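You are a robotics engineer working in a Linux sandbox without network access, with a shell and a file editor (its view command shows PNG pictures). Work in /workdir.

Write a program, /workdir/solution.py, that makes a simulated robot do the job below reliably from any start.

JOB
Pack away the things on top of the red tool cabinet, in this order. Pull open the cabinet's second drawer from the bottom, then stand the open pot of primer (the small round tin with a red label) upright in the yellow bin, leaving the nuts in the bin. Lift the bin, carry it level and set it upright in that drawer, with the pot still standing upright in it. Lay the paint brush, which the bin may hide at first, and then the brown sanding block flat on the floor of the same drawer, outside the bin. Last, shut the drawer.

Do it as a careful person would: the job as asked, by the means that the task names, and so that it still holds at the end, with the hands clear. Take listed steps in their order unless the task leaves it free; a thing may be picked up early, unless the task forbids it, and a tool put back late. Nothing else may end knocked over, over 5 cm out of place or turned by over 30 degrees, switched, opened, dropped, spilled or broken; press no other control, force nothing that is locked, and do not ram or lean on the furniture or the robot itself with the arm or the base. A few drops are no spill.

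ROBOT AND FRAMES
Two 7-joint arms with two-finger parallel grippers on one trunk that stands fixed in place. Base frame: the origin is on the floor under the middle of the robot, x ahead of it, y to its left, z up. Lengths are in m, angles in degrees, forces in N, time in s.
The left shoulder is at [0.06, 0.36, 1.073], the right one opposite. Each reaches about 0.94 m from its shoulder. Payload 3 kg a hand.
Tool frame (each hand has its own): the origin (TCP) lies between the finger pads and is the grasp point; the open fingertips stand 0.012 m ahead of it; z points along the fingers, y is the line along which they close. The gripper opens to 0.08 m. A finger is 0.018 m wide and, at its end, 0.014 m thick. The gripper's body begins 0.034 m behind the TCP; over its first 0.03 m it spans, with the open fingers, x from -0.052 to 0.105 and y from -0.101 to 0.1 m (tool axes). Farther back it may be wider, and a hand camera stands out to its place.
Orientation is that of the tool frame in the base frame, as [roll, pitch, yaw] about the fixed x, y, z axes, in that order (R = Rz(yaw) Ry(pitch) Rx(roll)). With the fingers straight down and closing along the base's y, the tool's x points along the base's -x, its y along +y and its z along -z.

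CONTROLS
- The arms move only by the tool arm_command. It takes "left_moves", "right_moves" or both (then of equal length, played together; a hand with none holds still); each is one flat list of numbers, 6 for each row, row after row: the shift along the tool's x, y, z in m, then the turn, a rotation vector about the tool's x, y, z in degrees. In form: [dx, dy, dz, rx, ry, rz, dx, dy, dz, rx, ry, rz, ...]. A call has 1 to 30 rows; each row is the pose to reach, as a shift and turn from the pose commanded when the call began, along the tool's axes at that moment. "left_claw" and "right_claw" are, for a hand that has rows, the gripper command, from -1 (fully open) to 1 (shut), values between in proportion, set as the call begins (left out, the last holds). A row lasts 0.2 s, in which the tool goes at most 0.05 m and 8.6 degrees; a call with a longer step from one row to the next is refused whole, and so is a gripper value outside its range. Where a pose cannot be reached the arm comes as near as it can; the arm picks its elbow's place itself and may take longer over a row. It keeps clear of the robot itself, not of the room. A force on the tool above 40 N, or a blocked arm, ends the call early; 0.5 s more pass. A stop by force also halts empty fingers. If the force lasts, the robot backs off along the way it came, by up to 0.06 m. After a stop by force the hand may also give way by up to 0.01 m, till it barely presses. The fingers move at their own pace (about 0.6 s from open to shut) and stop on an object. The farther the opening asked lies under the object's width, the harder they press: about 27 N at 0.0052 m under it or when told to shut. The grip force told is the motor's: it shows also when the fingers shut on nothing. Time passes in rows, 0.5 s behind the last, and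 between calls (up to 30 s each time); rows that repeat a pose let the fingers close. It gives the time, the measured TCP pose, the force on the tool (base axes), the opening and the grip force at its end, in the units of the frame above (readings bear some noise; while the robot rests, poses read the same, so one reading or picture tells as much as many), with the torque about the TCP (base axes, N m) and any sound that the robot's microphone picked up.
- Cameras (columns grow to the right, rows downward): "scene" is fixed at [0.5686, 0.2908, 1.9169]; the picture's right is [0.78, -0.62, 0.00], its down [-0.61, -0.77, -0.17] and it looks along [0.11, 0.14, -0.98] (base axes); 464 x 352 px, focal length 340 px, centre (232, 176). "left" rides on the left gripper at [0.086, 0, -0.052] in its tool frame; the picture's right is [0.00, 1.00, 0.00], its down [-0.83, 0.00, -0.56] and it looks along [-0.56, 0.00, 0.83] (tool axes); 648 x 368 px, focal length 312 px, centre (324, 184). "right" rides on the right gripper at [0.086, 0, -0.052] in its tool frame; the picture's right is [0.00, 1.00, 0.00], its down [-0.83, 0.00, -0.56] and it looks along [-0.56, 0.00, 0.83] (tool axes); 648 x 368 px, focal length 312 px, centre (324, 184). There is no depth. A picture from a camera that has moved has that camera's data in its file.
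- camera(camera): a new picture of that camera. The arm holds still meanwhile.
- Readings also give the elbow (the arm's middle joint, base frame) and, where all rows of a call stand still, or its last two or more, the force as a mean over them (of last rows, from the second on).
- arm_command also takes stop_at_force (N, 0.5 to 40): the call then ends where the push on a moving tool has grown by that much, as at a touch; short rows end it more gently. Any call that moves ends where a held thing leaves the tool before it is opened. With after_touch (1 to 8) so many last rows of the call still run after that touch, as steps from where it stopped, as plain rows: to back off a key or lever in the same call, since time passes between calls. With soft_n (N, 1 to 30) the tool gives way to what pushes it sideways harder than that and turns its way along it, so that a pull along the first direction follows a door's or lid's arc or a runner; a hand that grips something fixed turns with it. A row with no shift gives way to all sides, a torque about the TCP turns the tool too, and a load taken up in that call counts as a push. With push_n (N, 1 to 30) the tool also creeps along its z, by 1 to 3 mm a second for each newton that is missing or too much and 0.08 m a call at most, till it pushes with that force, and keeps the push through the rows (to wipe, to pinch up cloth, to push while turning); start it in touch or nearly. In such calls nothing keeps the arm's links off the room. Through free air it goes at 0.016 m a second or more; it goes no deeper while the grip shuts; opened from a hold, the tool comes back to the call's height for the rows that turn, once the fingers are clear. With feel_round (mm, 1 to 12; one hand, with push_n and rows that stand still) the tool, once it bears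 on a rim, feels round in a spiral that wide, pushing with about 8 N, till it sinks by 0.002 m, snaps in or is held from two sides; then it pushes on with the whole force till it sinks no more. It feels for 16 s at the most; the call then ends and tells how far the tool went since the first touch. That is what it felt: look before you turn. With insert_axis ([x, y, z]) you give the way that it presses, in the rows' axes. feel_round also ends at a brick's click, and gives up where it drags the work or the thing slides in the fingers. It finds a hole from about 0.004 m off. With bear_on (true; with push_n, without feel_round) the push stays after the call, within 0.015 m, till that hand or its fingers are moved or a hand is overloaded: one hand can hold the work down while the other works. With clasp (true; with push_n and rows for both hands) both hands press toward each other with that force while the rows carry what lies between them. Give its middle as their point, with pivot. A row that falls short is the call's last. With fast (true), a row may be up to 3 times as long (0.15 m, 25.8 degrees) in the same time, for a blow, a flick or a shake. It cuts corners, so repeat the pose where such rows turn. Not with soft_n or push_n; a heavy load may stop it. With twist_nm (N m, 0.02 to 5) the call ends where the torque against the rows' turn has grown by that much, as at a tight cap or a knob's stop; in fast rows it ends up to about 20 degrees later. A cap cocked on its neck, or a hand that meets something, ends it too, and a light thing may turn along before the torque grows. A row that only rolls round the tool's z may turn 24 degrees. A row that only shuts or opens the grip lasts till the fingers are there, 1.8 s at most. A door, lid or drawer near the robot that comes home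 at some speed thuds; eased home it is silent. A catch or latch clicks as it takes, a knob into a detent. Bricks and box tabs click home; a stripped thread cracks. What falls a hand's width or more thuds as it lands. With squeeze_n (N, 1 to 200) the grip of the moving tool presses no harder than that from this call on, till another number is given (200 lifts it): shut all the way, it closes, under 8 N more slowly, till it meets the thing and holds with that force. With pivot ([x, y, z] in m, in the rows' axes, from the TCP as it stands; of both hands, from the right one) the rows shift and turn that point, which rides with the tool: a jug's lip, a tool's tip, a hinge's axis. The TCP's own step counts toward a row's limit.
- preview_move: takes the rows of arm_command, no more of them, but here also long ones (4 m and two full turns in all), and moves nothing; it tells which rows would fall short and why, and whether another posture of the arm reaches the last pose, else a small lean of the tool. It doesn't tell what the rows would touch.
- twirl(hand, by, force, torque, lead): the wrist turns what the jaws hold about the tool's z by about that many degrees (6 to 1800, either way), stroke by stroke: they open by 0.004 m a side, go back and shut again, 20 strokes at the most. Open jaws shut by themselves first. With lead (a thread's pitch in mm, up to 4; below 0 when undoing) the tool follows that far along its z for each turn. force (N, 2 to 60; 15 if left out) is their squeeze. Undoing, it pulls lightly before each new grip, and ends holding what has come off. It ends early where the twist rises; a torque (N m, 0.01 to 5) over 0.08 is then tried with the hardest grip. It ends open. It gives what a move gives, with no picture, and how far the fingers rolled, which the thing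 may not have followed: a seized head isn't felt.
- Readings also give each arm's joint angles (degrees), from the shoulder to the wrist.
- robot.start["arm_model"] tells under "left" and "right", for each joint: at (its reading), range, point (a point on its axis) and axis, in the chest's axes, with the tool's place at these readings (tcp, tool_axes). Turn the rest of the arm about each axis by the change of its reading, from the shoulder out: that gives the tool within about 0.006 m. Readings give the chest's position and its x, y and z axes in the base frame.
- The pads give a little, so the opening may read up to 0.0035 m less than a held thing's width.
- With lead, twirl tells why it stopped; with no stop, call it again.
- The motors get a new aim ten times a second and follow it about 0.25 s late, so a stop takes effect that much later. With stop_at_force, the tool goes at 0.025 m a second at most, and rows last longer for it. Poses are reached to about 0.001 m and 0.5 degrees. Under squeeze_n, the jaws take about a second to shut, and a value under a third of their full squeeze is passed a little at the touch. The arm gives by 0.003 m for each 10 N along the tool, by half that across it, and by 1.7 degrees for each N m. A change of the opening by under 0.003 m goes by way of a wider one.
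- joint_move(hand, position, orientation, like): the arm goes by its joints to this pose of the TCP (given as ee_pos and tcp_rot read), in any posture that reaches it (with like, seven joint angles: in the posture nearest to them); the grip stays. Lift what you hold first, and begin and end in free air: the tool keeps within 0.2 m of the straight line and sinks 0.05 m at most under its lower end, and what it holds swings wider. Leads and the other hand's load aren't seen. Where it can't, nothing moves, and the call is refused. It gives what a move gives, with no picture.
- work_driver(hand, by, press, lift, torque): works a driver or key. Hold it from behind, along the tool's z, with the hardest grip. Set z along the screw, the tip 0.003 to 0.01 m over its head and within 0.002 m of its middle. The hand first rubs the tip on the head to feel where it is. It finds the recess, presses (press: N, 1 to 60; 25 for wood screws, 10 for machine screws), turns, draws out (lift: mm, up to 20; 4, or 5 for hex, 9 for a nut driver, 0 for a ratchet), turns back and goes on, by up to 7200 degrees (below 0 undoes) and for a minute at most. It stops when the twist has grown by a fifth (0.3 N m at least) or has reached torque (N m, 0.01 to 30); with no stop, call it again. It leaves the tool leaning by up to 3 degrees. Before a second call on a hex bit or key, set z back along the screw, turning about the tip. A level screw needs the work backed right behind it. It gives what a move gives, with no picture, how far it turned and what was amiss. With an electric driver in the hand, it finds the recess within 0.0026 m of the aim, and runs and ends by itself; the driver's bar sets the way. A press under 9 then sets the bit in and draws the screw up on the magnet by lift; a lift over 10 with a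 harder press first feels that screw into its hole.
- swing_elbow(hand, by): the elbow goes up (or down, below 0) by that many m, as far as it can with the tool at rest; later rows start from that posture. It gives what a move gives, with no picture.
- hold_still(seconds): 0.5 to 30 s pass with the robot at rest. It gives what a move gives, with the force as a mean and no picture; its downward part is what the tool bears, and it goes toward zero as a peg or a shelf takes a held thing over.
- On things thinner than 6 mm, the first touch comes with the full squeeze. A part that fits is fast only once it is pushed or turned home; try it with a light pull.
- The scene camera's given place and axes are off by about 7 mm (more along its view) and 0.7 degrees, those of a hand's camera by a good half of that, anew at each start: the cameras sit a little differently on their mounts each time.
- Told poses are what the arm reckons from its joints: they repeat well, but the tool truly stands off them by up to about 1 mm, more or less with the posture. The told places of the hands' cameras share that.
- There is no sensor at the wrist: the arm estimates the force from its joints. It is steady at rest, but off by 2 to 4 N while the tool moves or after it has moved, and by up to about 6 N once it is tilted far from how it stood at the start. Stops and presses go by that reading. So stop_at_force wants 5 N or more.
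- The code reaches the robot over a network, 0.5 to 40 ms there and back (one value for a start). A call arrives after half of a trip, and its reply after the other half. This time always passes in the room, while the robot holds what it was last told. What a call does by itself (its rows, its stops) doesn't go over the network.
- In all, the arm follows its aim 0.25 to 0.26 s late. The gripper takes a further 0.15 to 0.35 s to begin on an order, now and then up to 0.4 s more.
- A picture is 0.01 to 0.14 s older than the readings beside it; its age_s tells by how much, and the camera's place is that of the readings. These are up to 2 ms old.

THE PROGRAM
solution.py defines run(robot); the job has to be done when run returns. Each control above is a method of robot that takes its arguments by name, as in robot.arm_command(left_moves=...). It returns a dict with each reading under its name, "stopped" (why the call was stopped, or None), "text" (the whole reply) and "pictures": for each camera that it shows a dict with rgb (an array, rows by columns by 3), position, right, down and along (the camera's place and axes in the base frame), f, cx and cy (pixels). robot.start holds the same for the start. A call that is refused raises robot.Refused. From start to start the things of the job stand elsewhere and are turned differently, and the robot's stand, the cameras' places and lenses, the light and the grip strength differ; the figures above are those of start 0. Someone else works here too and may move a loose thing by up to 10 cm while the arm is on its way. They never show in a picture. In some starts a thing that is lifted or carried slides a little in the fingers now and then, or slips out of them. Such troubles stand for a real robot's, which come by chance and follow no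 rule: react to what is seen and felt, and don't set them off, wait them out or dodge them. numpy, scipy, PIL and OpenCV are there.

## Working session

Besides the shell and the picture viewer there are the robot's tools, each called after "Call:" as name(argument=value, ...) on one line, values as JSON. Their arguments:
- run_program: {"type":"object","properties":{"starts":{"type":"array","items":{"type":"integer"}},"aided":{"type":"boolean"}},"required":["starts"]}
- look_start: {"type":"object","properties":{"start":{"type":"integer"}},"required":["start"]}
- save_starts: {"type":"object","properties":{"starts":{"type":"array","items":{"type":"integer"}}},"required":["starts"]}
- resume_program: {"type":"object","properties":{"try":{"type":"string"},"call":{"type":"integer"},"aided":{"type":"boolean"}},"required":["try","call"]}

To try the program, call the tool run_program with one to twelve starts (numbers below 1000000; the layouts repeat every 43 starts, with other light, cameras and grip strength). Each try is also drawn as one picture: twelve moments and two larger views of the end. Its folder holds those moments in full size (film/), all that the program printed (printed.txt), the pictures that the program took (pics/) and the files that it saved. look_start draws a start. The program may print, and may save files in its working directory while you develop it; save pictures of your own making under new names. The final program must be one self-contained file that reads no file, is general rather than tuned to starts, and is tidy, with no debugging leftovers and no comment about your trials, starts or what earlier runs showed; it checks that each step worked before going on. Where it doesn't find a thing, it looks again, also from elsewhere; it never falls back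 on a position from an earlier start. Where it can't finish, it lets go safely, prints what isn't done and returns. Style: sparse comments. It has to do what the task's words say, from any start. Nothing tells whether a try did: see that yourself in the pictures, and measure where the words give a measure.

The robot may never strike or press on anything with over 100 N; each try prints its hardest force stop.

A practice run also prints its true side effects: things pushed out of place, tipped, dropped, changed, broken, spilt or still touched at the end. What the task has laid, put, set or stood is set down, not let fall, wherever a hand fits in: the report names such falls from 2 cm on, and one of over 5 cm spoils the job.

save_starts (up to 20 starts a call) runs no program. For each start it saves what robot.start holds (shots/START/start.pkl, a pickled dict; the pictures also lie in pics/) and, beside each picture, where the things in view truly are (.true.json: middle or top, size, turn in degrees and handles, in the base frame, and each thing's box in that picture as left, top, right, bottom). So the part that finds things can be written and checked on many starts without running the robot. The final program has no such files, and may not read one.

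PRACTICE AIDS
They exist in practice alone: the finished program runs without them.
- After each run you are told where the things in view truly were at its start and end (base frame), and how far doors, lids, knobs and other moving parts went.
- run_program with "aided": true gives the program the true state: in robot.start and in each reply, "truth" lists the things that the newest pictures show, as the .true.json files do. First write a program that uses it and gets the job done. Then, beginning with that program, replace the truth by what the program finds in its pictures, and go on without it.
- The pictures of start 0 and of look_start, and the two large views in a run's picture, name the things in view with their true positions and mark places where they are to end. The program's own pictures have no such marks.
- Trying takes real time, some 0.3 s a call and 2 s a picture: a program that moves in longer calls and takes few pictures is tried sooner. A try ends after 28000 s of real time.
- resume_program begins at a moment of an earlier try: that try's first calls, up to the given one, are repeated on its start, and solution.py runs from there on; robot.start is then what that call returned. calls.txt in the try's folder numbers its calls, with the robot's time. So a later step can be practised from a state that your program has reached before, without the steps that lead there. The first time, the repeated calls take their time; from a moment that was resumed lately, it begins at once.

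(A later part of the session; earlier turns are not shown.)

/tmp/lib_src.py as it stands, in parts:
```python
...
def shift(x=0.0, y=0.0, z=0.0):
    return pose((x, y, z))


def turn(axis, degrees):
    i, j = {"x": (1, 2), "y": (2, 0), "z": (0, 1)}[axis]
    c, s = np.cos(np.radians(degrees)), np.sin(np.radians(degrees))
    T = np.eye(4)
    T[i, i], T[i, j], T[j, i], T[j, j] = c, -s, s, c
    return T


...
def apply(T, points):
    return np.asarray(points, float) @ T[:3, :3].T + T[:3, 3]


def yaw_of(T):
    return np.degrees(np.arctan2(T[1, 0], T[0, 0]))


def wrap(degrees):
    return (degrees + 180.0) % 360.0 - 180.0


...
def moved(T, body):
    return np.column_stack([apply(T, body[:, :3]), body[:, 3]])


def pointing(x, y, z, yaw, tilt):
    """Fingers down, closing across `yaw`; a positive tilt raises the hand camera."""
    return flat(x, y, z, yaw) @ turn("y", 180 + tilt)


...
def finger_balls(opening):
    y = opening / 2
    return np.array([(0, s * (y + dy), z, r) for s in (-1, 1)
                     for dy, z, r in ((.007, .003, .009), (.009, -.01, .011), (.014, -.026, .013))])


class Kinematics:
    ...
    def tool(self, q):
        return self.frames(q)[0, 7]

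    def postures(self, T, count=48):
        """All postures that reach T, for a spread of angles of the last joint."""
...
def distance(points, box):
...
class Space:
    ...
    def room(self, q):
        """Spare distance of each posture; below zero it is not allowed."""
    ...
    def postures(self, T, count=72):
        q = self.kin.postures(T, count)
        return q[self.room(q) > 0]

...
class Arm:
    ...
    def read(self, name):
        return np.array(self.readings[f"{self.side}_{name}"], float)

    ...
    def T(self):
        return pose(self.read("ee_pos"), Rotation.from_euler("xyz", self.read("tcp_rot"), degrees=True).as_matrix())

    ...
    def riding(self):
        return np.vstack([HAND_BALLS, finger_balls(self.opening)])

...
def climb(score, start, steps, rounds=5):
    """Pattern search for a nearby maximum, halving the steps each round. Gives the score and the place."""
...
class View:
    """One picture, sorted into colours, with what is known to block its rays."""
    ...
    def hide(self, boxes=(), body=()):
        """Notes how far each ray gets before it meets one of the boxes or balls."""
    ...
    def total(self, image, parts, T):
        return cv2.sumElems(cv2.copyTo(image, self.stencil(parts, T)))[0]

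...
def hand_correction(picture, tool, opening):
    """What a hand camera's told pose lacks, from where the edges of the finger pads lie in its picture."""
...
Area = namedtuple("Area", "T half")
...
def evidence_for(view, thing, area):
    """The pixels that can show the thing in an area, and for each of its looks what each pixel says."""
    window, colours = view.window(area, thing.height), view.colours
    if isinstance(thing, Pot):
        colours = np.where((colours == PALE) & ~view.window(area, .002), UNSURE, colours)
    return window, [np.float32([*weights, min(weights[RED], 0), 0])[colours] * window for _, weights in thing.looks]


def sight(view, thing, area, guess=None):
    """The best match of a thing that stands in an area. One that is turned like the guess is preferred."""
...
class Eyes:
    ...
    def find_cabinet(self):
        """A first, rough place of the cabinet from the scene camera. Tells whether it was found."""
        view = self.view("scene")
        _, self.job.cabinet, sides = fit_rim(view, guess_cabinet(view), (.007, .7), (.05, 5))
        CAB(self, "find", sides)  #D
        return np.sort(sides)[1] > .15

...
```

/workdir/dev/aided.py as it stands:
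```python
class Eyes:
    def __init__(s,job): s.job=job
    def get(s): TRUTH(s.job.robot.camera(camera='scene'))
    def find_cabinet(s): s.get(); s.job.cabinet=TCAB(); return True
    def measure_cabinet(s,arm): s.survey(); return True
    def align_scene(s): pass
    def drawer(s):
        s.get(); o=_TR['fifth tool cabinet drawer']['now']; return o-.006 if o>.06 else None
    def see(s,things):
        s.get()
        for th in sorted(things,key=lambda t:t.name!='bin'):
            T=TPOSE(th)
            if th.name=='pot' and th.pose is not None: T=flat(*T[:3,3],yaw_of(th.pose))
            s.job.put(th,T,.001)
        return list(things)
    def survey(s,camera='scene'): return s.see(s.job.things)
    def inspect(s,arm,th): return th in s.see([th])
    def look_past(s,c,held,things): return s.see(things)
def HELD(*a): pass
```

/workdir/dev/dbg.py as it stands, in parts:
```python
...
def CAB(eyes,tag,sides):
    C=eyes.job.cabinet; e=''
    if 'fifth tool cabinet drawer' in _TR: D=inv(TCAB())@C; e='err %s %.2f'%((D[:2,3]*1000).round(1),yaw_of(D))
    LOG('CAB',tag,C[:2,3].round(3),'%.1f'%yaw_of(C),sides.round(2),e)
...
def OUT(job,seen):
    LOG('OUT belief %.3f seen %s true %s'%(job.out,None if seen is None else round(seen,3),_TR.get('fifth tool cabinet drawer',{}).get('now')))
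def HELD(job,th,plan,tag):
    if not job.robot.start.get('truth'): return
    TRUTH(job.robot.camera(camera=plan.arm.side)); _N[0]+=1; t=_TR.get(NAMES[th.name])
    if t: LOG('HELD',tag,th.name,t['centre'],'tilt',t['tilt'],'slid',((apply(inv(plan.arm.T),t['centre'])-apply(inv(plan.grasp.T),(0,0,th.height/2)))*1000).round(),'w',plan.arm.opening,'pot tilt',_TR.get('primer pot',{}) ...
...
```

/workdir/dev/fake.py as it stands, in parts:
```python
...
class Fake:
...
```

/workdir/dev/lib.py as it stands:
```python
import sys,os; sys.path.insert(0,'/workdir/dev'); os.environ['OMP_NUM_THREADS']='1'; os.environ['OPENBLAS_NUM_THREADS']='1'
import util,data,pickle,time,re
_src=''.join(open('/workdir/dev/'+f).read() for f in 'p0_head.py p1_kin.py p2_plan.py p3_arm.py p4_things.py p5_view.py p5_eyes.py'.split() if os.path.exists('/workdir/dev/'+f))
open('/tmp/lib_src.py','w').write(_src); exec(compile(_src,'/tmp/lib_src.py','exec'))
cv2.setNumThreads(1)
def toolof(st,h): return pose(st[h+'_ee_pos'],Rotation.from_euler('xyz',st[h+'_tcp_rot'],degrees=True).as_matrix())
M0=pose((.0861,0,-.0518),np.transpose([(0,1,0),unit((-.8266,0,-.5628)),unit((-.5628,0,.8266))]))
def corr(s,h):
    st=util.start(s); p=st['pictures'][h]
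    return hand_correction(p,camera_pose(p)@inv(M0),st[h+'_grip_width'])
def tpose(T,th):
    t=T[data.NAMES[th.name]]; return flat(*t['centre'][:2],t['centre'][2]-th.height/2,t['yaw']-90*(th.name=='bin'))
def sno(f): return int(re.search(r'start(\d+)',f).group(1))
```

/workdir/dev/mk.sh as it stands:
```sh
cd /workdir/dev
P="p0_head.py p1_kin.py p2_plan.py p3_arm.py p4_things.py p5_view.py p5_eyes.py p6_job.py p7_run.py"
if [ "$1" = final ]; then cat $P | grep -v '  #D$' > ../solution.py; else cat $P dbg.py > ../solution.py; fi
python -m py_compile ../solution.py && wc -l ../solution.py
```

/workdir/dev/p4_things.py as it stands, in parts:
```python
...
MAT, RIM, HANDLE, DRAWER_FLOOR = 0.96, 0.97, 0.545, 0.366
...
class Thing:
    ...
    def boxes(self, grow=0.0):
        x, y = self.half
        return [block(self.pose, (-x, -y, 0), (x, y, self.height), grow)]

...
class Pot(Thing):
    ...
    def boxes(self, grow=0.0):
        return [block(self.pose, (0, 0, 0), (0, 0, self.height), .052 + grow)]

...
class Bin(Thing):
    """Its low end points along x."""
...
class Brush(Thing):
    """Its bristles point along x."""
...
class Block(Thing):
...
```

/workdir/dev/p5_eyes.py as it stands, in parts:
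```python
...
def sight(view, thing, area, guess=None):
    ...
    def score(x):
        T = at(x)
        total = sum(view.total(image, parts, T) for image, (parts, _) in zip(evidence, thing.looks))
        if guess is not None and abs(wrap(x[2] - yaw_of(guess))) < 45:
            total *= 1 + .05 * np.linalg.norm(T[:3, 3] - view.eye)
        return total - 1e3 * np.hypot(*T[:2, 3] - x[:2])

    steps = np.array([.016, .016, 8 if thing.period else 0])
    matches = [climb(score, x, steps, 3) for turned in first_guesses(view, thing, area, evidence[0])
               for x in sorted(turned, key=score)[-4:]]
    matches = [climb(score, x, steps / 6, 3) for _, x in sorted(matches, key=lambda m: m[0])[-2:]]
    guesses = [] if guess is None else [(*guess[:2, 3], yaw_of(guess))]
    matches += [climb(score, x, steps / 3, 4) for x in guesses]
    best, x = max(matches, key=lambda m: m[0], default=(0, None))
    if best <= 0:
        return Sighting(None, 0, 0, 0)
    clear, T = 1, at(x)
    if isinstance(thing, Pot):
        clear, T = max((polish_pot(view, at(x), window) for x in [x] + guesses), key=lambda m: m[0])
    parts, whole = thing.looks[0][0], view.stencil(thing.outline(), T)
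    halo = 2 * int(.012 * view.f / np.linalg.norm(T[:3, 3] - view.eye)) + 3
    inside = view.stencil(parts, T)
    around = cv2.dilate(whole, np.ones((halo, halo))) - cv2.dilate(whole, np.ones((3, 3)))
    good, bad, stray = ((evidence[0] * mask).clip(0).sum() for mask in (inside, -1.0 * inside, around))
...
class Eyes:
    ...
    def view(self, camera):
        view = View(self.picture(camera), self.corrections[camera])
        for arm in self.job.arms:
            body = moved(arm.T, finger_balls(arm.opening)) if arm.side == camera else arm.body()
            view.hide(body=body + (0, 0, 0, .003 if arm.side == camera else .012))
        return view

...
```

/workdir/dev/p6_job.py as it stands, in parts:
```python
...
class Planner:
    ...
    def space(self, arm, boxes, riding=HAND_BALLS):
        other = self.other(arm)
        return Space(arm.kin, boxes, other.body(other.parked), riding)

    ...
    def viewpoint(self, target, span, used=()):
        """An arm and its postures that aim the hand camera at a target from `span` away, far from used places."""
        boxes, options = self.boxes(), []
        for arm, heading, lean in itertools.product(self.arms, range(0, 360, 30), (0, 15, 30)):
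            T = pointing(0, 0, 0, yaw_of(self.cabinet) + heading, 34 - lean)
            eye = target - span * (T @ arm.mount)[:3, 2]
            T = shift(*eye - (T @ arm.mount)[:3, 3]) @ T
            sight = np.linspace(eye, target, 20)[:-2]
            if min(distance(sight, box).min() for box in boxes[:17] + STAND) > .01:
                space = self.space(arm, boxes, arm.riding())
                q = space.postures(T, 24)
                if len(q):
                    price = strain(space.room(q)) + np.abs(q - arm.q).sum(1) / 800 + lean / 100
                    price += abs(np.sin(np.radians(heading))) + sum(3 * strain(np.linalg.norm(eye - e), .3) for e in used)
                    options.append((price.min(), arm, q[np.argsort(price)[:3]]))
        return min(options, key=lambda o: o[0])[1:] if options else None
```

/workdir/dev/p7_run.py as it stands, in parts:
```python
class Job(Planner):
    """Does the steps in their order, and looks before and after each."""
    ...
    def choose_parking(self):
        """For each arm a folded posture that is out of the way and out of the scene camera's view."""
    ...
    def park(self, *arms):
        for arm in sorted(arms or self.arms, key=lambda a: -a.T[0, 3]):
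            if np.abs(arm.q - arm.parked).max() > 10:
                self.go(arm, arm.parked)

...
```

```bash
cd /workdir; cat > dev/lg.sh <<'EOF'
# usage: lg.sh RUNDIR  : condensed log
grep -E "^(MOUNT|CAB|SEE|OUT|PLAN|HELD|SEARCH|REPLAN|FAILED|DRAG)|REFUSED|STOP|short|heard" $1/log.txt | sed -E 's/ T\[[^]]*\]//; s/ q\[[^]]*\]//' | cut -c1-${2:-200}
EOF
bash dev/lg.sh runs/026_start0; cat /tmp/fake_all.txt | cut -c1-200
```

```text
MOUNT left [ 0.0861  0.0002 -0.0517] [ 0.0861  0.0002 -0.0518]
MOUNT right [ 0.0853  0.0001 -0.0523] [ 0.0853  0.0001 -0.0523]
CAB find [0.578 0.293] 45.1 [1. 1. 1. 1.] err [ 8.8 -1.3] 0.09
CAB find [0.579 0.293] 45.1 [1. 1. 1. 1.] err [ 9.1 -1.6] 0.09
CAB measure [0.575 0.288] 45.2 [0.18 1.   1.   1.  ] err [ 2.8 -2.9] 0.20
SEE #16 l pot+ d1.00/0.95/0.47 2mm 0d | bin+ d0.94/0.88 11mm -179d WRONG | brush+ d0.99/0.87 2mm -0d | block+ d0.99/0.91 1mm 0d
SEE #22 s pot+ n1.00/0.90/0.43 2mm 0d | bin+ n0.93/0.86 11mm -179d WRONG | brush+ n1.00/0.80 2mm -0d | block+ n0.99/0.86 1mm 0d
OUT belief 0.159 seen 0.15 true 0.1588
OUT belief 0.369 seen 0.353 true 0.3665
SEE #66 s pot+ n1.00/0.90/0.43 2mm 0d | bin+ n0.93/0.86 11mm -179d WRONG | brush+ n1.00/0.78 2mm -0d | block+ n0.99/0.90 1mm 0d
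PLAN pot left cost 1.99 grasp [0.    0.05  0.058] tilt -28 place [0.29 0.09 0.96] 42 (0.06, 0.02, 0.0, 0.0) 21 cpu 17
SEE #74 s pot+ n0.99/0.27/0.22 2mm 0d | bin+ n0.95/0.24 11mm -179d WRONG | brush+ n1.00/0.77 2mm -0d | block+ n0.97/0.52 1mm 0d
SEE #75 l pot+ n0.79/0.46/0.27 1mm 0d
HELD lifted pot [0.945, 0.401, 1.013] tilt 3 slid [-0. -1.  2.] w 0.005 pot tilt 3
HELD advance pot [0.714, 0.556, 1.055] tilt 3 slid [ 0. -3.  3.] w 0.005 pot tilt 3
SEE #85 s bin+ n0.93/0.86 11mm -179d WRONG | brush- n0.00/0.00 2mm -0d | block+ n0.99/0.34 1mm 0d
SEE #86 l bin+ n0.95/0.38 11mm -179d WRONG | brush-  2mm -0d | block+ n1.00/0.19 1mm 0d
HELD advance pot [0.712, 0.557, 1.024] tilt 3 slid [ 1. -3.  2.] w 0.005 pot tilt 3
  #89 135.8 l arm_c moves=9 stop_at_force=8.15 p[0.666, 0.561, 1.018] F[1.0, -0.9, 1.6] w0.005 26.7 STOP row 9: touch
HELD down pot [0.714, 0.557, 0.997] tilt 0 slid [-0. -2.  2.] w 0.005 pot tilt 0
SEE #100 s pot+ n0.99/0.89/0.40 2mm 0d | bin+ n0.93/0.87 11mm -179d WRONG | brush+ n1.00/0.79 2mm -0d | block+ n0.99/0.86 1mm 0d
PLAN pot left cost 1.15 grasp [ 0.043 -0.025  0.057] tilt 15 place [0.126 0.038 0.973] 97 (0.16, 0.02, 0.0, 0.0) 24 cpu 27
SEE #107 s pot- n0.93/0.17/0.20 2mm 0d | bin+ n0.94/0.77 11mm -179d WRONG | brush+ n0.99/0.39 2mm -0d | block-  1mm 0d
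SEE #108 l pot+ n1.00/0.92/0.46 2mm 0d
HELD lifted pot [0.716, 0.56, 1.014] tilt 2 slid [ 0. -3.  2.] w 0.0043 pot tilt 2
HELD advance pot [0.637, 0.406, 1.155] tilt 2 slid [ 1. -2.  3.] w 0.0043 pot tilt 2
SEE #118 s bin+ n0.96/0.37 11mm -179d WRONG | brush+ n1.00/0.80 2mm -0d | block-  1mm 0d
SEE #119 l bin+ n0.95/0.40 4mm 0d | brush-  2mm -0d | block+ n0.95/0.91 0mm -0d
REPLAN bin
HELD advance pot [0.646, 0.395, 1.156] tilt 2 slid [ 1. -0.  2.] w 0.0043 pot tilt 2
SEE #126 s bin- n0.97/0.10 4mm 0d | brush+ n0.99/0.80 2mm -0d | block+ n0.96/0.85 0mm -0d
SEE #127 l bin+ n0.96/0.45 4mm 1d | brush-  2mm -0d | block- n0.97/0.14 0mm -0d
HELD advance pot [0.64, 0.391, 1.038] tilt 2 slid [ 0. -1.  2.] w 0.0043 pot tilt 2
  #130 203.7 l arm_c moves=9 stop_at_force=8.15 p[0.659, 0.346, 1.03] F[-0.2, -0.3, 0.4] w0.0043 27.0 STOP row 9: touch
HELD down pot [0.64, 0.391, 1.009] tilt 0 slid [ 1. -0.  2.] w 0.0043 pot tilt 0
SEE #138 s pot+ n0.94/0.86/0.28 3mm 0d | bin+ n0.88/0.69 3mm 0d | brush+ n1.00/0.80 2mm -0d | block+ n0.98/0.88 0mm -0d
SEE #139 s pot+ n0.94/0.87/0.28 3mm 0d | bin+ n0.89/0.69 3mm 1d | brush+ n1.00/0.80 2mm -0d | block+ n0.98/0.88 0mm -0d
PLAN bin left cost 0.63 grasp [ 0.    -0.07   0.102] tilt -0 place [-0.164 -0.19   0.366] 180 (0.04, 0.02, 0.0, 0.0) 44 cpu 36
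SEE #144 s pot-  3mm 0d | bin+ n0.95/0.23 3mm 1d | brush+ n1.00/0.80 2mm -0d | block+ n0.97/0.88 0mm -0d
SEE #145 l bin+ n0.86/0.34 3mm 1d
HELD lifted bin [0.641, 0.397, 1.035] tilt 5 slid [ 4. -2. 10.] w 0.0046 pot tilt 5
HELD advance bin [0.597, 0.04, 0.635] tilt 6 slid [ 4. -6. 16.] w 0.0063 pot tilt 6
HELD advance bin [0.598, 0.039, 0.452] tilt 4 slid [ 4. -7. 17.] w 0.0066 pot tilt 4
  #161 254.6 l arm_c moves=9 stop_at_force=12.56 p[0.545, 0.086, 0.469] F[0.0, -0.9, -6.3] w0.0053 27.2 STOP row 8: touch
HELD down bin [0.601, 0.037, 0.429] tilt 0 slid [ 5. -4. 13.] w 0.0053 pot tilt 0
SEE #173 s pot+ n0.86/0.42/0.21 6mm 0d | bin+ n0.79/0.61 7mm 0d | brush+ n1.00/0.80 2mm -0d | block+ n0.99/0.85 0mm -0d
SEE #174 s pot+ n0.88/0.43/0.21 6mm 0d | bin+ n0.79/0.61 7mm 0d | brush+ n1.00/0.80 2mm -0d | block+ n0.98/0.89 0mm -0d
PLAN brush left cost 1.24 grasp [0.035 0.    0.015] tilt 12 place [-0.164  0.01   0.366] 180 (0.04, 0.02, 0.0, 0.0) 52 cpu 52
SEE #182 s pot+ n0.84/0.42/0.21 6mm 0d | bin+ n0.77/0.61 7mm 0d | brush-  2mm -0d | block-  [0.561, 0.606, 0.96]178
SEE #183 l brush+ n0.93/0.85 1mm 0d
HELD lifted brush [0.792, 0.646, 0.99] tilt 0 slid [-2. -1. -1.] w 0.0505 pot tilt 0
HELD advance brush [0.453, 0.18, 0.588] tilt 0 slid [-2.  0. -0.] w 0.0505 pot tilt 0
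SEE #198 s pot+ n0.85/0.42/0.21 6mm 0d | bin+ n0.77/0.61 7mm 0d
SEE #199 l pot+ n0.97/0.76/0.25 3mm 0d | bin+ n0.90/0.49 2mm 0d
HELD advance brush [0.452, 0.179, 0.402] tilt 3 slid [-1. -0.  2.] w 0.0505 pot tilt 0
  #203 328.5 l arm_c moves=9 stop_at_force=5.45 p[0.428, 0.154, 0.381] F[0.4, -0.5, 2.2] w0.0505 26.7 STOP row 8: touch
HELD down brush [0.454, 0.179, 0.374] tilt 1 slid [-1. -1.  1.] w 0.0505 pot tilt 0
SEE #214 s pot+ n0.89/0.42/0.21 3mm 0d | bin+ n0.79/0.61 2mm 0d | brush+ n0.98/0.68 1mm 0d | block+ n0.99/0.85 0mm -0d
SEE #215 s pot+ n0.89/0.43/0.21 3mm 0d | bin+ n0.80/0.62 2mm 0d | brush+ n0.99/0.69 1mm 0d | block+ n0.99/0.90 0mm -0d
PLAN sanding block left cost 0.96 grasp [0.    0.    0.017] tilt -12 place [-0.164  0.13   0.366] 90 (0.04, 0.02, 0.0, 0.0) 46 cpu 80
SEE #221 s pot+ n0.87/0.43/0.21 3mm 0d | bin+ n0.78/0.62 2mm 0d | brush+ n0.98/0.69 1mm 0d | block-  [0.561, 0.606, 0.96]178
SEE #222 l block+ n1.00/0.97 2mm 0d
HELD lifted sanding block [0.56, 0.606, 0.995] tilt 0 slid [-2. -1.  1.] w 0.0617 pot tilt 0
HELD advance sanding block [0.367, 0.265, 0.595] tilt 0 slid [-1. -1.  1.] w 0.0617 pot tilt 0
SEE #241 s pot+ n0.87/0.41/0.21 3mm 0d | bin+ n0.78/0.61 2mm 0d | brush+ n0.95/0.68 1mm 0d
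SEE #242 l pot-  3mm 0d | bin-  2mm 0d | brush-  1mm 0d
HELD advance sanding block [0.367, 0.264, 0.411] tilt 0 slid [-1. -1.  0.] w 0.0617 pot tilt 0
  #247 413.0 l arm_c moves=9 stop_at_force=5.45 p[0.367, 0.262, 0.383] F[-1.5, 0.1, 1.3] w0.0617 26.7 STOP row 8: touch
HELD down sanding block [0.367, 0.264, 0.381] tilt 0 slid [-1. -1.  0.] w 0.0617 pot tilt 0
SEE #259 s pot+ n0.89/0.42/0.21 3mm 0d | bin+ n0.79/0.61 2mm 0d | brush+ n0.99/0.68 1mm 0d | block+ n0.98/0.83 1mm 1d
SEE #260 s pot+ n0.89/0.42/0.21 3mm 0d | bin+ n0.79/0.61 2mm 0d | brush+ n0.99/0.71 1mm 0d | block+ n0.98/0.81 1mm 1d
  #271 453.6 l arm_c moves=13 stop_at_force=15 p[0.561, 0.273, 0.548] F[-2.2, 1.2, -1.3] w0.0 20.8 STOP row 12: touch heard: click
OUT belief 0.000 seen None true -0.0
0: ok calls 250 clock 326 cpu 53 room -0.005 plans 5 drags 0 short 0 outs ['0.160', '0.369', '0.000'] replans 0 failed 0 depth ['0.058', '0.057', '0.102'] end 0.000
1: ok calls 216 clock 285 cpu 24 room 0.005 plans 4 drags 0 short 0 outs ['0.160', '0.369', '0.000'] replans 0 failed 0 depth ['0.057', '0.102'] end 0.000
2: ok calls 290 clock 377 cpu 78 room -0.002 plans 4 drags 1 short 0 outs ['0.160', '0.369', '0.220', '0.000'] replans 0 failed 0 depth ['0.057', '0.102'] end 0.000
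3: ok calls 261 clock 343 cpu 60 room 0.002 plans 5 drags 0 short 0 outs ['0.160', '0.369', '0.000'] replans 0 failed 0 depth ['0.057', '0.057', '0.102'] end 0.000
4: ok calls 316 clock 403 cpu 49 room 0.003 plans 6 drags 0 short 0 outs ['0.160', '0.369', '0.220', '0.000'] replans 0 failed 0 depth ['0.056', '0.057', '0.057', '0.102'] end 0.000
5: ok calls 285 clock 370 cpu 56 room 0.005 plans 5 drags 0 short 0 outs ['0.160', '0.369', '0.220', '0.000'] replans 0 failed 0 depth ['0.062', '0.057', '0.102'] end 0.000
6: Stopped: the tool cabinet was not found. Not done: open the drawer, stand the pot in the b calls 8 clock 6 cpu 0 room 0.060 plans 0 drags 0 short 0 outs [] replans 0 failed 0 depth [] end 0.000
7: ok calls 281 clock 367 cpu 59 room -0.011 plans 4 drags 1 short 0 outs ['0.160', '0.369', '0.220', '0.000'] replans 0 failed 0 depth ['0.057', '0.102'] end 0.000
8: ok calls 265 clock 348 cpu 49 room 0.003 plans 4 drags 0 short 0 outs ['0.120', '0.354', '0.220', '0.000'] replans 0 failed 0 depth ['0.057', '0.102'] end 0.000
9: ok calls 284 clock 369 cpu 52 room -0.002 plans 4 drags 1 short 0 outs ['0.160', '0.369', '0.220', '0.000'] replans 0 failed 0 depth ['0.057', '0.102'] end 0.000
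10: ok calls 304 clock 389 cpu 53 room -0.000 plans 5 drags 1 short 0 outs ['0.160', '0.369', '0.220', '0.000'] replans 0 failed 0 depth ['0.056', '0.057', '0.102'] end 0.000
11: ok calls 274 clock 353 cpu 43 room 0.005 plans 4 drags 0 short 0 outs ['0.160', '0.369', '0.220', '0.000'] replans 0 failed 0 depth ['0.057', '0.102'] end 0.000
12: ok calls 284 clock 365 cpu 46 room 0.005 plans 4 drags 1 short 0 outs ['0.160', '0.369', '0.220', '0.000'] replans 0 failed 0 depth ['0.057', '0.102'] end 0.000
13: ok calls 225 clock 301 cpu 55 room 0.008 plans 4 drags 0 short 0 outs ['0.160', '0.369', '0.000'] replans 0 failed 0 depth ['0.057', '0.102'] end 0.000
14: ok calls 294 clock 381 cpu 64 room 0.006 plans 6 drags 0 short 0 outs ['0.160', '0.369', '0.000'] replans 0 failed 0 depth ['0.102', '0.066', '0.057', '0.102'] end 0.000
15: ok calls 294 clock 378 cpu 69 room 0.007 plans 6 drags 0 short 0 outs ['0.160', '0.369', '0.000'] replans 0 failed 0 depth ['0.102', '0.062', '0.057', '0.102'] end 0.000
16: ok calls 275 clock 356 cpu 76 room -0.008 plans 4 drags 0 short 0 outs ['0.140', '0.354', '0.220', '0.000'] replans 0 failed 0 depth ['0.057', '0.102'] end 0.000
17: ok calls 288 clock 376 cpu 80 room -0.005 plans 4 drags 1 short 0 outs ['0.160', '0.369', '0.220', '0.000'] replans 0 failed 0 depth ['0.057', '0.102'] end 0.000
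18: ok calls 286 clock 372 cpu 51 room -0.009 plans 4 drags 1 short 0 outs ['0.160', '0.369', '0.220', '0.000'] replans 0 failed 0 depth ['0.057', '0.102'] end 0.000
19: ok calls 215 clock 287 cpu 37 room 0.005 plans 4 drags 0 short 0 outs ['0.160', '0.369', '0.000'] replans 0 failed 0 depth ['0.057', '0.102'] end 0.000
```

View /workdir/runs/026_start0/film.png

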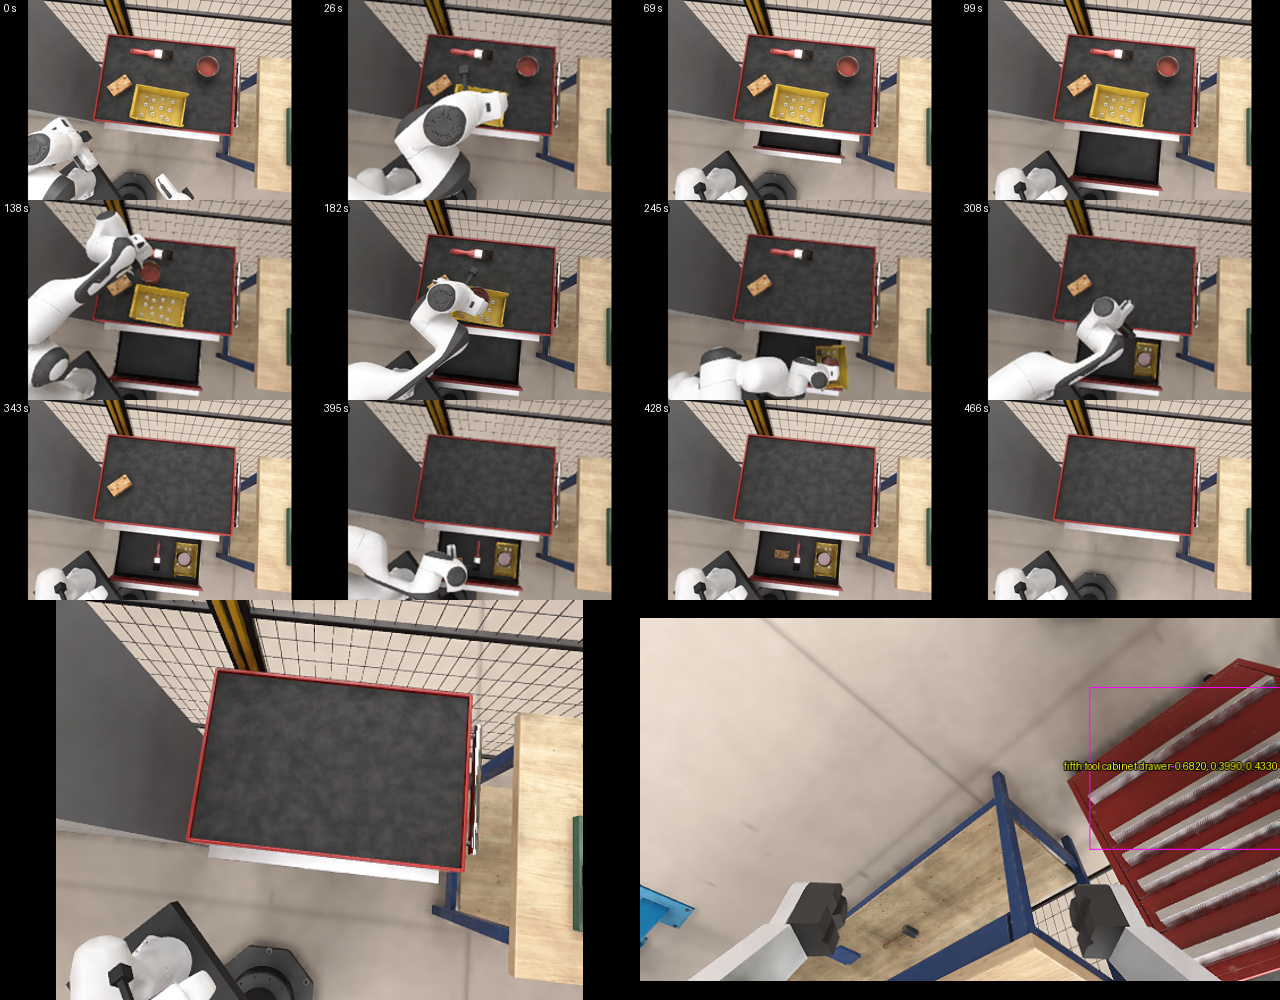

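```bash
cd /workdir; bash dev/lg.sh runs/026_start8 | grep -v -E "^SEE .* s .*" | cut -c1-170; grep -c WRONG runs/026_start8/log.txt; cat dev/pk.py; python dev/pk.py /tmp/a.png 2 1 runs/026_start0/d016_left.pkl $(ls runs/026_start8/d01*_[lr]*.pkl | head -1)
```

```text
MOUNT left [ 0.0862  0.     -0.0517] [ 0.0862 -0.0001 -0.0518]
MOUNT right [ 0.0857  0.     -0.0515] [ 0.0856  0.0002 -0.0515]
CAB find [ 0.504 -0.095] -0.0 [0.95 1.   0.62 0.6 ] err [-4.4  4.9] -0.03
CAB find [ 0.507 -0.1  ] 0.2 [1. 1. 1. 1.] err [-1.   0.3] 0.16
CAB measure [ 0.512 -0.101] 0.3 [0.1 1.  1.  0.9] err [ 4.4 -0.8] 0.29
SEE #15 r pot+ d1.00/0.93/0.46 5mm 0d | bin+ d0.96/0.92 4mm 0d | brush+ d0.98/0.90 4mm 0d | block+ d0.98/0.90 4mm 0d
OUT belief 0.118 seen 0.115 true 0.1185
OUT belief 0.354 seen 0.347 true 0.3497
PLAN pot right cost 0.95 grasp [ 0.049 -0.009  0.057] tilt 15 place [ 0.152 -0.     0.973] 80 (0.16, 0.1, 0.0, 0.0) 28 cpu 21
SEE #87 r pot+ n0.99/0.93/0.47 4mm 0d
HELD lifted pot [0.884, -0.329, 1.016] tilt 2 slid [ 1. -2.  1.] w 0.0032 pot tilt 2
HELD advance pot [0.667, -0.099, 1.157] tilt 2 slid [ 1. -1.  1.] w 0.0032 pot tilt 2
SEE #99 r bin+ n0.96/0.39 4mm 0d | brush-  4mm 0d | block+ n0.96/0.91 7mm 0d
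HELD advance pot [0.666, -0.099, 1.039] tilt 2 slid [ 1. -2.  2.] w 0.0032 pot tilt 2
  #102 160.0 r arm_c moves=9 stop_at_force=8.15 p[0.681, -0.052, 1.029] F[-1.5, -0.6, -0.2] w0.0032 30.5 STOP row 9: touch
HELD down pot [0.666, -0.099, 1.009] tilt 0 slid [ 2. -1.  1.] w 0.0032 pot tilt 0
PLAN bin right cost 0.72 grasp [0.    0.07  0.102] tilt -0 place [-0.157 -0.19   0.366] 0 (0.04, 0.02, 0.0, 0.15) 43 cpu 31
SEE #118 r bin+ n0.82/0.31 1mm -0d
HELD lifted bin [0.662, -0.1, 1.037] tilt 3 slid [-0.  1.  8.] w 0.0041 pot tilt 3
HELD advance bin [0.355, -0.292, 0.636] tilt 5 slid [ 0.  5. 14.] w 0.0055 pot tilt 5
HELD advance bin [0.355, -0.293, 0.454] tilt 3 slid [ 0.  5. 15.] w 0.0057 pot tilt 3
  #135 217.9 r arm_c moves=9 stop_at_force=12.56 p[0.355, -0.222, 0.469] F[-1.8, -0.2, -8.9] w0.0048 30.1 STOP row 8: touch
HELD down bin [0.355, -0.295, 0.429] tilt 0 slid [ 0.  3. 11.] w 0.0048 pot tilt 0
PLAN brush right cost 2.20 grasp [-0.075  0.     0.015] tilt -12 place [-0.217  0.09   0.366] 120 (0.04, 0.02, 0.0, 0.0) 51 cpu 38
SEE #156 r brush+ n0.97/0.93 5mm 0d
HELD lifted brush [0.892, -0.108, 0.988] tilt 1 slid [-4.  2.  1.] w 0.0304 pot tilt 0
HELD advance brush [0.291, -0.008, 0.588] tilt 1 slid [-5.  2.  2.] w 0.0304 pot tilt 0
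SEE #174 r pot-  [0.366, -0.304, 0.379]-10 | bin-  3mm 0d
HELD advance brush [0.291, -0.008, 0.403] tilt 1 slid [-5.  1.  2.] w 0.0304 pot tilt 0
  #178 283.5 r arm_c moves=9 stop_at_force=5.45 p[0.332, -0.076, 0.381] F[-1.9, 0.1, 0.0] w0.0304 30.0 STOP row 8: touch
HELD down brush [0.291, -0.008, 0.374] tilt 1 slid [-5.  1.  2.] w 0.0304 pot tilt 0
PLAN sanding block left cost 0.89 grasp [0.    0.    0.015] tilt -0 place [-0.127  0.15   0.366] 90 (0.04, 0.02, 0.0, 0.0) 45 cpu 61
SEE #201 l block+ n0.98/0.96 3mm -0d
HELD lifted sanding block [0.736, 0.17, 0.996] tilt 0 slid [ 2. -0. -0.] w 0.0616 pot tilt 0
HELD advance sanding block [0.385, 0.051, 0.595] tilt 0 slid [ 3.  1. -0.] w 0.0616 pot tilt 0
SEE #217 l pot-  11mm 0d | bin-  3mm 0d | brush- n0.75/0.09 5mm -2d
HELD advance sanding block [0.385, 0.051, 0.412] tilt 0 slid [ 3.  1. -0.] w 0.0616 pot tilt 0
  #221 362.6 l arm_c moves=9 stop_at_force=5.45 p[0.385, 0.048, 0.381] F[0.5, 1.0, -0.4] w0.0616 30.2 STOP row 9: touch
HELD down sanding block [0.385, 0.051, 0.381] tilt 0 slid [ 3.  0. -0.] w 0.0616 pot tilt 0
OUT belief 0.222 seen 0.214 true 0.2171
  #275 450.3 r arm_c moves=14 stop_at_force=15 p[0.49, -0.101, 0.549] F[-2.9, -1.1, 1.1] w0.0 23.3 STOP row 12: touch heard: click
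OUT belief 0.000 seen None true -0.0
0
import sys,pickle,cv2,numpy as np
out,cols,scale=sys.argv[1],int(sys.argv[2]),float(sys.argv[3]); ims=[]
for f in sys.argv[4:]:
    im=cv2.resize(pickle.load(open(f,'rb'))['pic']['rgb'][:,:,::-1],None,fx=scale,fy=scale,interpolation=cv2.INTER_AREA if scale<1 else cv2.INTER_CUBIC)
    cv2.putText(im,f.replace('runs/','').replace('start','')[:-4],(3,12),0,0.4,(0,255,0),1); ims.append(im)
h=max(i.shape[0] for i in ims); w=max(i.shape[1] for i in ims)
W=np.zeros((h*((len(ims)+cols-1)//cols),w*cols,3),np.uint8)
for k,i in enumerate(ims): W[k//cols*h:k//cols*h+i.shape[0],k%cols*w:k%cols*w+i.shape[1]]=i
cv2.imwrite(out,W)
```

View /tmp/a.png

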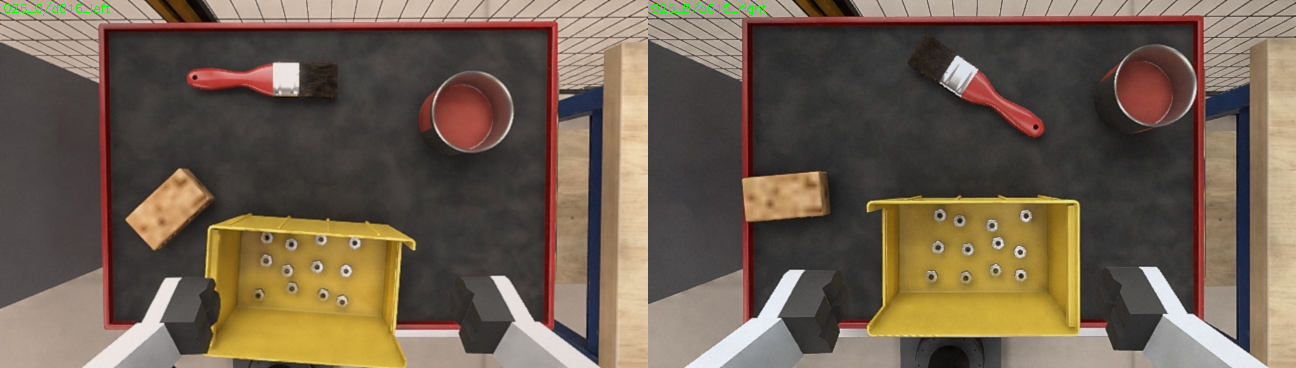

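```bash
cd /workdir/dev; cat > h1.py <<'EOF'
from lib import *
def ld(f): return pickle.load(open('/workdir/runs/'+f,'rb'))
for f in ('026_start8/d003_right.pkl','026_start8/d002_left.pkl','026_start0/d002_left.pkl'):
    d=ld(f); h=d['cam']; c=hand_correction(d['pic'],toolof(d['rd'],h),d['rd'][h+'_grip_width'])
    print(f,(c[:3,3]*1000).round(1),Rotation.from_matrix(c[:3,:3]).as_rotvec(degrees=True).round(2))
d=ld('026_start8/d087_right.pkl'); c=d['corr']; print((c[:3,3]*1000).round(1),Rotation.from_matrix(c[:3,:3]).as_rotvec(degrees=True).round(2))
c0=hand_correction(ld('026_start8/d003_right.pkl')['pic'],toolof(ld('026_start8/d003_right.pkl')['rd'],'right'),.08)
for f,th in (('026_start8/d087_right.pkl',Pot()),('026_start8/d156_right.pkl',Brush()),('026_start8/d015_right.pkl',Block())):
  d=ld(f); A=Area(d['cab']@shift(.26,0,MAT),(.216,.326)); T=tpose(d['truth'],th); tool=toolof(d['rd'],'right')
  for cc in (np.eye(4),c0,c):
    v=View(d['pic'],cc); v.hide(body=moved(tool,finger_balls(.08))+(0,0,0,.003)); s=sight(v,th,A,T); print(th.name,(tool[:3,:3].T@(s.pose-T)[:3,3]*1000).round(1),end=' | ')
  print()
d=ld('026_start0/d016_left.pkl'); th=Bin(); T=tpose(d['truth'],th); v=View(d['pic'],ld('026_start0/d075_left.pkl')['corr']); v.hide(body=moved(toolof(d['rd'],'left'),finger_balls(.08))+(0,0,0,.003))
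A=Area(d['cab']@shift(.26,0,MAT),(.216,.326))
for g in (None,T,T@turn('z',180)):
    s=sight(v,th,A,g); w,e=evidence_for(v,th,A); print((s.pose-T)[:2,3].round(4),round(wrap(yaw_of(s.pose)-yaw_of(T))),s[1:3],v.total(e[0],th.looks[0][0],s.pose))
EOF
python h1.py; tail -n 23 /tmp/fake_all.txt | cut -c1-170
```

```text
026_start8/d003_right.pkl [0.  4.3 2.6] [-0.04  0.12  0.29]
026_start8/d002_left.pkl [-2.8  1.7 -7.4] [-0.07 -0.13 -0.19]
026_start0/d002_left.pkl [-3.4  0.  -4.1] [-0.03 -0.06  0.02]
[0.4 4.6 2.1] [ 0.12 -0.11  0.29]
pot [ 8.6 -1.   2.3] | pot [ 3.5 -0.8  0.9] | pot [ 3.7 -1.2  1. ] | 
brush [ 9.  -1.6 -2.4] | brush [ 3.8 -1.2 -1.3] | brush [ 2.6 -1.8 -1.1] | 
sanding block [ 3.9 -3.3  2.6] | sanding block [1.1 0.  0.7] | sanding block [ 2.2 -3.3  1.5] | 
[-0.0054  0.0095] -178 (np.float64(0.9472967921870058), np.float32(0.87438077)) 23872.25
[ 0.0047 -0.0013] 1 (np.float64(0.9675304642912232), np.float32(0.8700929)) 24403.0
[-0.0054  0.0095] -178 (np.float64(0.9472967921870058), np.float32(0.87438077)) 23872.25
0: ok calls 250 clock 326 cpu 53 room -0.005 plans 5 drags 0 short 0 outs ['0.160', '0.369', '0.000'] replans 0 failed 0 depth ['0.058', '0.057', '0.102'] end 0.000
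1: ok calls 216 clock 285 cpu 24 room 0.005 plans 4 drags 0 short 0 outs ['0.160', '0.369', '0.000'] replans 0 failed 0 depth ['0.057', '0.102'] end 0.000
2: ok calls 290 clock 377 cpu 78 room -0.002 plans 4 drags 1 short 0 outs ['0.160', '0.369', '0.220', '0.000'] replans 0 failed 0 depth ['0.057', '0.102'] end 0.000
3: ok calls 261 clock 343 cpu 60 room 0.002 plans 5 drags 0 short 0 outs ['0.160', '0.369', '0.000'] replans 0 failed 0 depth ['0.057', '0.057', '0.102'] end 0.000
4: ok calls 316 clock 403 cpu 49 room 0.003 plans 6 drags 0 short 0 outs ['0.160', '0.369', '0.220', '0.000'] replans 0 failed 0 depth ['0.056', '0.057', '0.057', '0.102'
5: ok calls 285 clock 370 cpu 56 room 0.005 plans 5 drags 0 short 0 outs ['0.160', '0.369', '0.220', '0.000'] replans 0 failed 0 depth ['0.062', '0.057', '0.102'] end 0.0
6: Stopped: the tool cabinet was not found. Not done: open the drawer, stand the pot in the b calls 8 clock 6 cpu 0 room 0.060 plans 0 drags 0 short 0 outs [] replans 0 f
7: ok calls 281 clock 367 cpu 59 room -0.011 plans 4 drags 1 short 0 outs ['0.160', '0.369', '0.220', '0.000'] replans 0 failed 0 depth ['0.057', '0.102'] end 0.000
8: ok calls 265 clock 348 cpu 49 room 0.003 plans 4 drags 0 short 0 outs ['0.120', '0.354', '0.220', '0.000'] replans 0 failed 0 depth ['0.057', '0.102'] end 0.000
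9: ok calls 284 clock 369 cpu 52 room -0.002 plans 4 drags 1 short 0 outs ['0.160', '0.369', '0.220', '0.000'] replans 0 failed 0 depth ['0.057', '0.102'] end 0.000
10: ok calls 304 clock 389 cpu 53 room -0.000 plans 5 drags 1 short 0 outs ['0.160', '0.369', '0.220', '0.000'] replans 0 failed 0 depth ['0.056', '0.057', '0.102'] end 0
11: ok calls 274 clock 353 cpu 43 room 0.005 plans 4 drags 0 short 0 outs ['0.160', '0.369', '0.220', '0.000'] replans 0 failed 0 depth ['0.057', '0.102'] end 0.000
12: ok calls 284 clock 365 cpu 46 room 0.005 plans 4 drags 1 short 0 outs ['0.160', '0.369', '0.220', '0.000'] replans 0 failed 0 depth ['0.057', '0.102'] end 0.000
13: ok calls 225 clock 301 cpu 55 room 0.008 plans 4 drags 0 short 0 outs ['0.160', '0.369', '0.000'] replans 0 failed 0 depth ['0.057', '0.102'] end 0.000
14: ok calls 294 clock 381 cpu 64 room 0.006 plans 6 drags 0 short 0 outs ['0.160', '0.369', '0.000'] replans 0 failed 0 depth ['0.102', '0.066', '0.057', '0.102'] end 0.
15: ok calls 294 clock 378 cpu 69 room 0.007 plans 6 drags 0 short 0 outs ['0.160', '0.369', '0.000'] replans 0 failed 0 depth ['0.102', '0.062', '0.057', '0.102'] end 0.
16: ok calls 275 clock 356 cpu 76 room -0.008 plans 4 drags 0 short 0 outs ['0.140', '0.354', '0.220', '0.000'] replans 0 failed 0 depth ['0.057', '0.102'] end 0.000
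17: ok calls 288 clock 376 cpu 80 room -0.005 plans 4 drags 1 short 0 outs ['0.160', '0.369', '0.220', '0.000'] replans 0 failed 0 depth ['0.057', '0.102'] end 0.000
18: ok calls 286 clock 372 cpu 51 room -0.009 plans 4 drags 1 short 0 outs ['0.160', '0.369', '0.220', '0.000'] replans 0 failed 0 depth ['0.057', '0.102'] end 0.000
19: ok calls 215 clock 287 cpu 37 room 0.005 plans 4 drags 0 short 0 outs ['0.160', '0.369', '0.000'] replans 0 failed 0 depth ['0.057', '0.102'] end 0.000
20: ok calls 328 clock 426 cpu 53 room 0.003 plans 4 drags 1 short 0 outs ['0.160', '0.369', '0.220', '0.000'] replans 0 failed 0 depth ['0.057', '0.102'] end 0.000
21: Stopped: the tool cabinet was not found. Not done: open the drawer, stand the pot in the b calls 8 clock 6 cpu 0 room 0.060 plans 0 drags 0 short 0 outs [] replans 0 
```

```bash
cd /workdir/dev; cat > h2.py <<'EOF'
from fake import *
_LOG[0]=io.StringIO()
for n in (6,21):
    f=Fake(n); j=Job(f); j.eyes.find_cabinet(); j.choose_parking(); j.park(); print(n,j.cabinet[:2,3],yaw_of(j.cabinet),[a.parked for a in j.arms])
    target=apply(j.cabinet,(.25,0,MAT)); boxes=j.boxes()
    for arm,heading,lean in itertools.product(j.arms,(0,180),(0,15,30)):
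        T = pointing(0, 0, 0, yaw_of(j.cabinet) + heading, 34 - lean); eye = target - .47 * (T @ arm.mount)[:3, 2]; T = shift(*eye - (T @ arm.mount)[:3, 3]) @ T
        q=arm.kin.postures(T,24); print(arm.side,heading,lean,T[:3,3].round(2),len(q),j.space(arm,boxes,arm.riding()).room(q).max() if len(q) else None, arm.mount[:3,2].round(2))
EOF
python h2.py
```

```text
Traceback (most recent call last):
  File "/workdir/dev/h2.py", line 2, in <module>
    _LOG[0]=io.StringIO()
    ^^^^
NameError: name '_LOG' is not defined. Did you mean: 'LOG'?
```

```bash
cd /workdir/dev; sed -i 's/^_LOG\[0\]=io.StringIO()/import fake; fake._LOG[0]=io.StringIO()/' h2.py; python h2.py
```

```text
6 [0.608 0.1  ] 0.0 [array([ 15., -70.,   0., 150.,   0., 100.,   0.]), array([ 15., -70.,   0., 150.,   0., 100.,   0.])]
left 0 0 [0.9  0.1  1.34] 0 None [-0.56 -0.    0.83]
left 0 15 [0.8  0.1  1.34] 0 None [-0.56 -0.    0.83]
left 0 30 [0.71 0.1  1.31] 0 None [-0.56 -0.    0.83]
left 180 0 [0.82 0.1  1.34] 0 None [-0.56 -0.    0.83]
left 180 15 [0.92 0.1  1.34] 0 None [-0.56 -0.    0.83]
left 180 30 [1.01 0.1  1.31] 0 None [-0.56 -0.    0.83]
right 0 0 [0.9  0.1  1.34] 0 None [-0.56  0.    0.83]
right 0 15 [0.8  0.1  1.34] 0 None [-0.56  0.    0.83]
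right 0 30 [0.71 0.1  1.31] 0 None [-0.56  0.    0.83]
right 180 0 [0.82 0.1  1.34] 0 None [-0.56  0.    0.83]
right 180 15 [0.91 0.1  1.34] 0 None [-0.56  0.    0.83]
right 180 30 [1.01 0.1  1.31] 0 None [-0.56  0.    0.83]
21 [0.608 0.1  ] 0.0 [array([  0., -70.,   0., 150.,   0., 100.,   0.]), array([ 15., -70.,   0., 150.,   0., 100.,   0.])]
left 0 0 [0.9  0.1  1.34] 0 None [-0.56 -0.    0.83]
left 0 15 [0.8  0.1  1.34] 0 None [-0.56 -0.    0.83]
left 0 30 [0.7  0.1  1.31] 0 None [-0.56 -0.    0.83]
left 180 0 [0.82 0.1  1.34] 0 None [-0.56 -0.    0.83]
left 180 15 [0.92 0.1  1.34] 0 None [-0.56 -0.    0.83]
left 180 30 [1.01 0.1  1.31] 0 None [-0.56 -0.    0.83]
right 0 0 [0.9  0.1  1.34] 0 None [-0.56 -0.    0.83]
right 0 15 [0.8  0.1  1.34] 0 None [-0.56 -0.    0.83]
right 0 30 [0.71 0.1  1.31] 0 None [-0.56 -0.    0.83]
right 180 0 [0.82 0.1  1.34] 0 None [-0.56 -0.    0.83]
right 180 15 [0.91 0.1  1.34] 0 None [-0.56 -0.    0.83]
right 180 30 [1.01 0.1  1.31] 0 None [-0.56 -0.    0.83]
```

```bash
cd /workdir/dev; python - <<'EOF'
def sub(f,a,b):
    s=open(f).read(); assert s.count(a)==1,(f,a,s.count(a)); open(f,'w').write(s.replace(a,b))
sub('p6_job.py','range(0, 360, 30), (0, 15, 30)):','range(0, 360, 30), (-30, -15, 0, 15, 30)):')
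sub('p6_job.py','+ lean / 100','+ abs(lean) / 100')
sub('p6_job.py','''            sight = np.linspace(eye, target, 20)[:-2]
            if min(distance(sight, box).min()''','''            ray = np.linspace(eye, target, 20)[:-2]
            if min(distance(ray, box).min()''')
sub('p5_eyes.py','''            total *= 1 + .05 * np.linalg.norm(T[:3, 3] - view.eye)
''','''            total *= 1 + .04 * np.sum((T[:3, 3] - view.eye) ** 2)
''')
sub('p5_eyes.py','''    matches += [climb(score, x, steps / 3, 4) for x in guesses]
''','''    matches += [climb(score, x, steps / 3, 4) for x in guesses]
    if matches and isinstance(thing, Bin):
        matches.append(climb(score, max(matches, key=lambda m: m[0])[1] + (0, 0, 180), steps / 2, 5))
''')
EOF
python h1.py | tail -3; tail -n 22 /tmp/fake_all.txt | grep -v "^[0-9]:\|^1[0-9]:" | cut -c1-150; bash mk.sh
```

```text
[ 0.0046 -0.001 ] 1 (np.float64(0.9667728370589198), np.float32(0.87021446)) 24408.75
[ 0.0047 -0.0013] 1 (np.float64(0.9675304642912232), np.float32(0.8700929)) 24403.0
[ 0.0046 -0.001 ] 1 (np.float64(0.9667728370589198), np.float32(0.87021446)) 24408.75
20: ok calls 328 clock 426 cpu 53 room 0.003 plans 4 drags 1 short 0 outs ['0.160', '0.369', '0.220', '0.000'] replans 0 failed 0 depth ['0.057', '0.1
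21: Stopped: the tool cabinet was not found. Not done: open the drawer, stand the pot in the b calls 8 clock 6 cpu 0 room 0.060 plans 0 drags 0 short 
22: ok calls 226 clock 298 cpu 97 room -0.005 plans 4 drags 0 short 0 outs ['0.160', '0.369', '0.000'] replans 0 failed 0 depth ['0.057', '0.102'] end
23: ok calls 285 clock 372 cpu 49 room 0.005 plans 4 drags 1 short 0 outs ['0.160', '0.369', '0.220', '0.000'] replans 0 failed 0 depth ['0.057', '0.1
1918 ../solution.py
```

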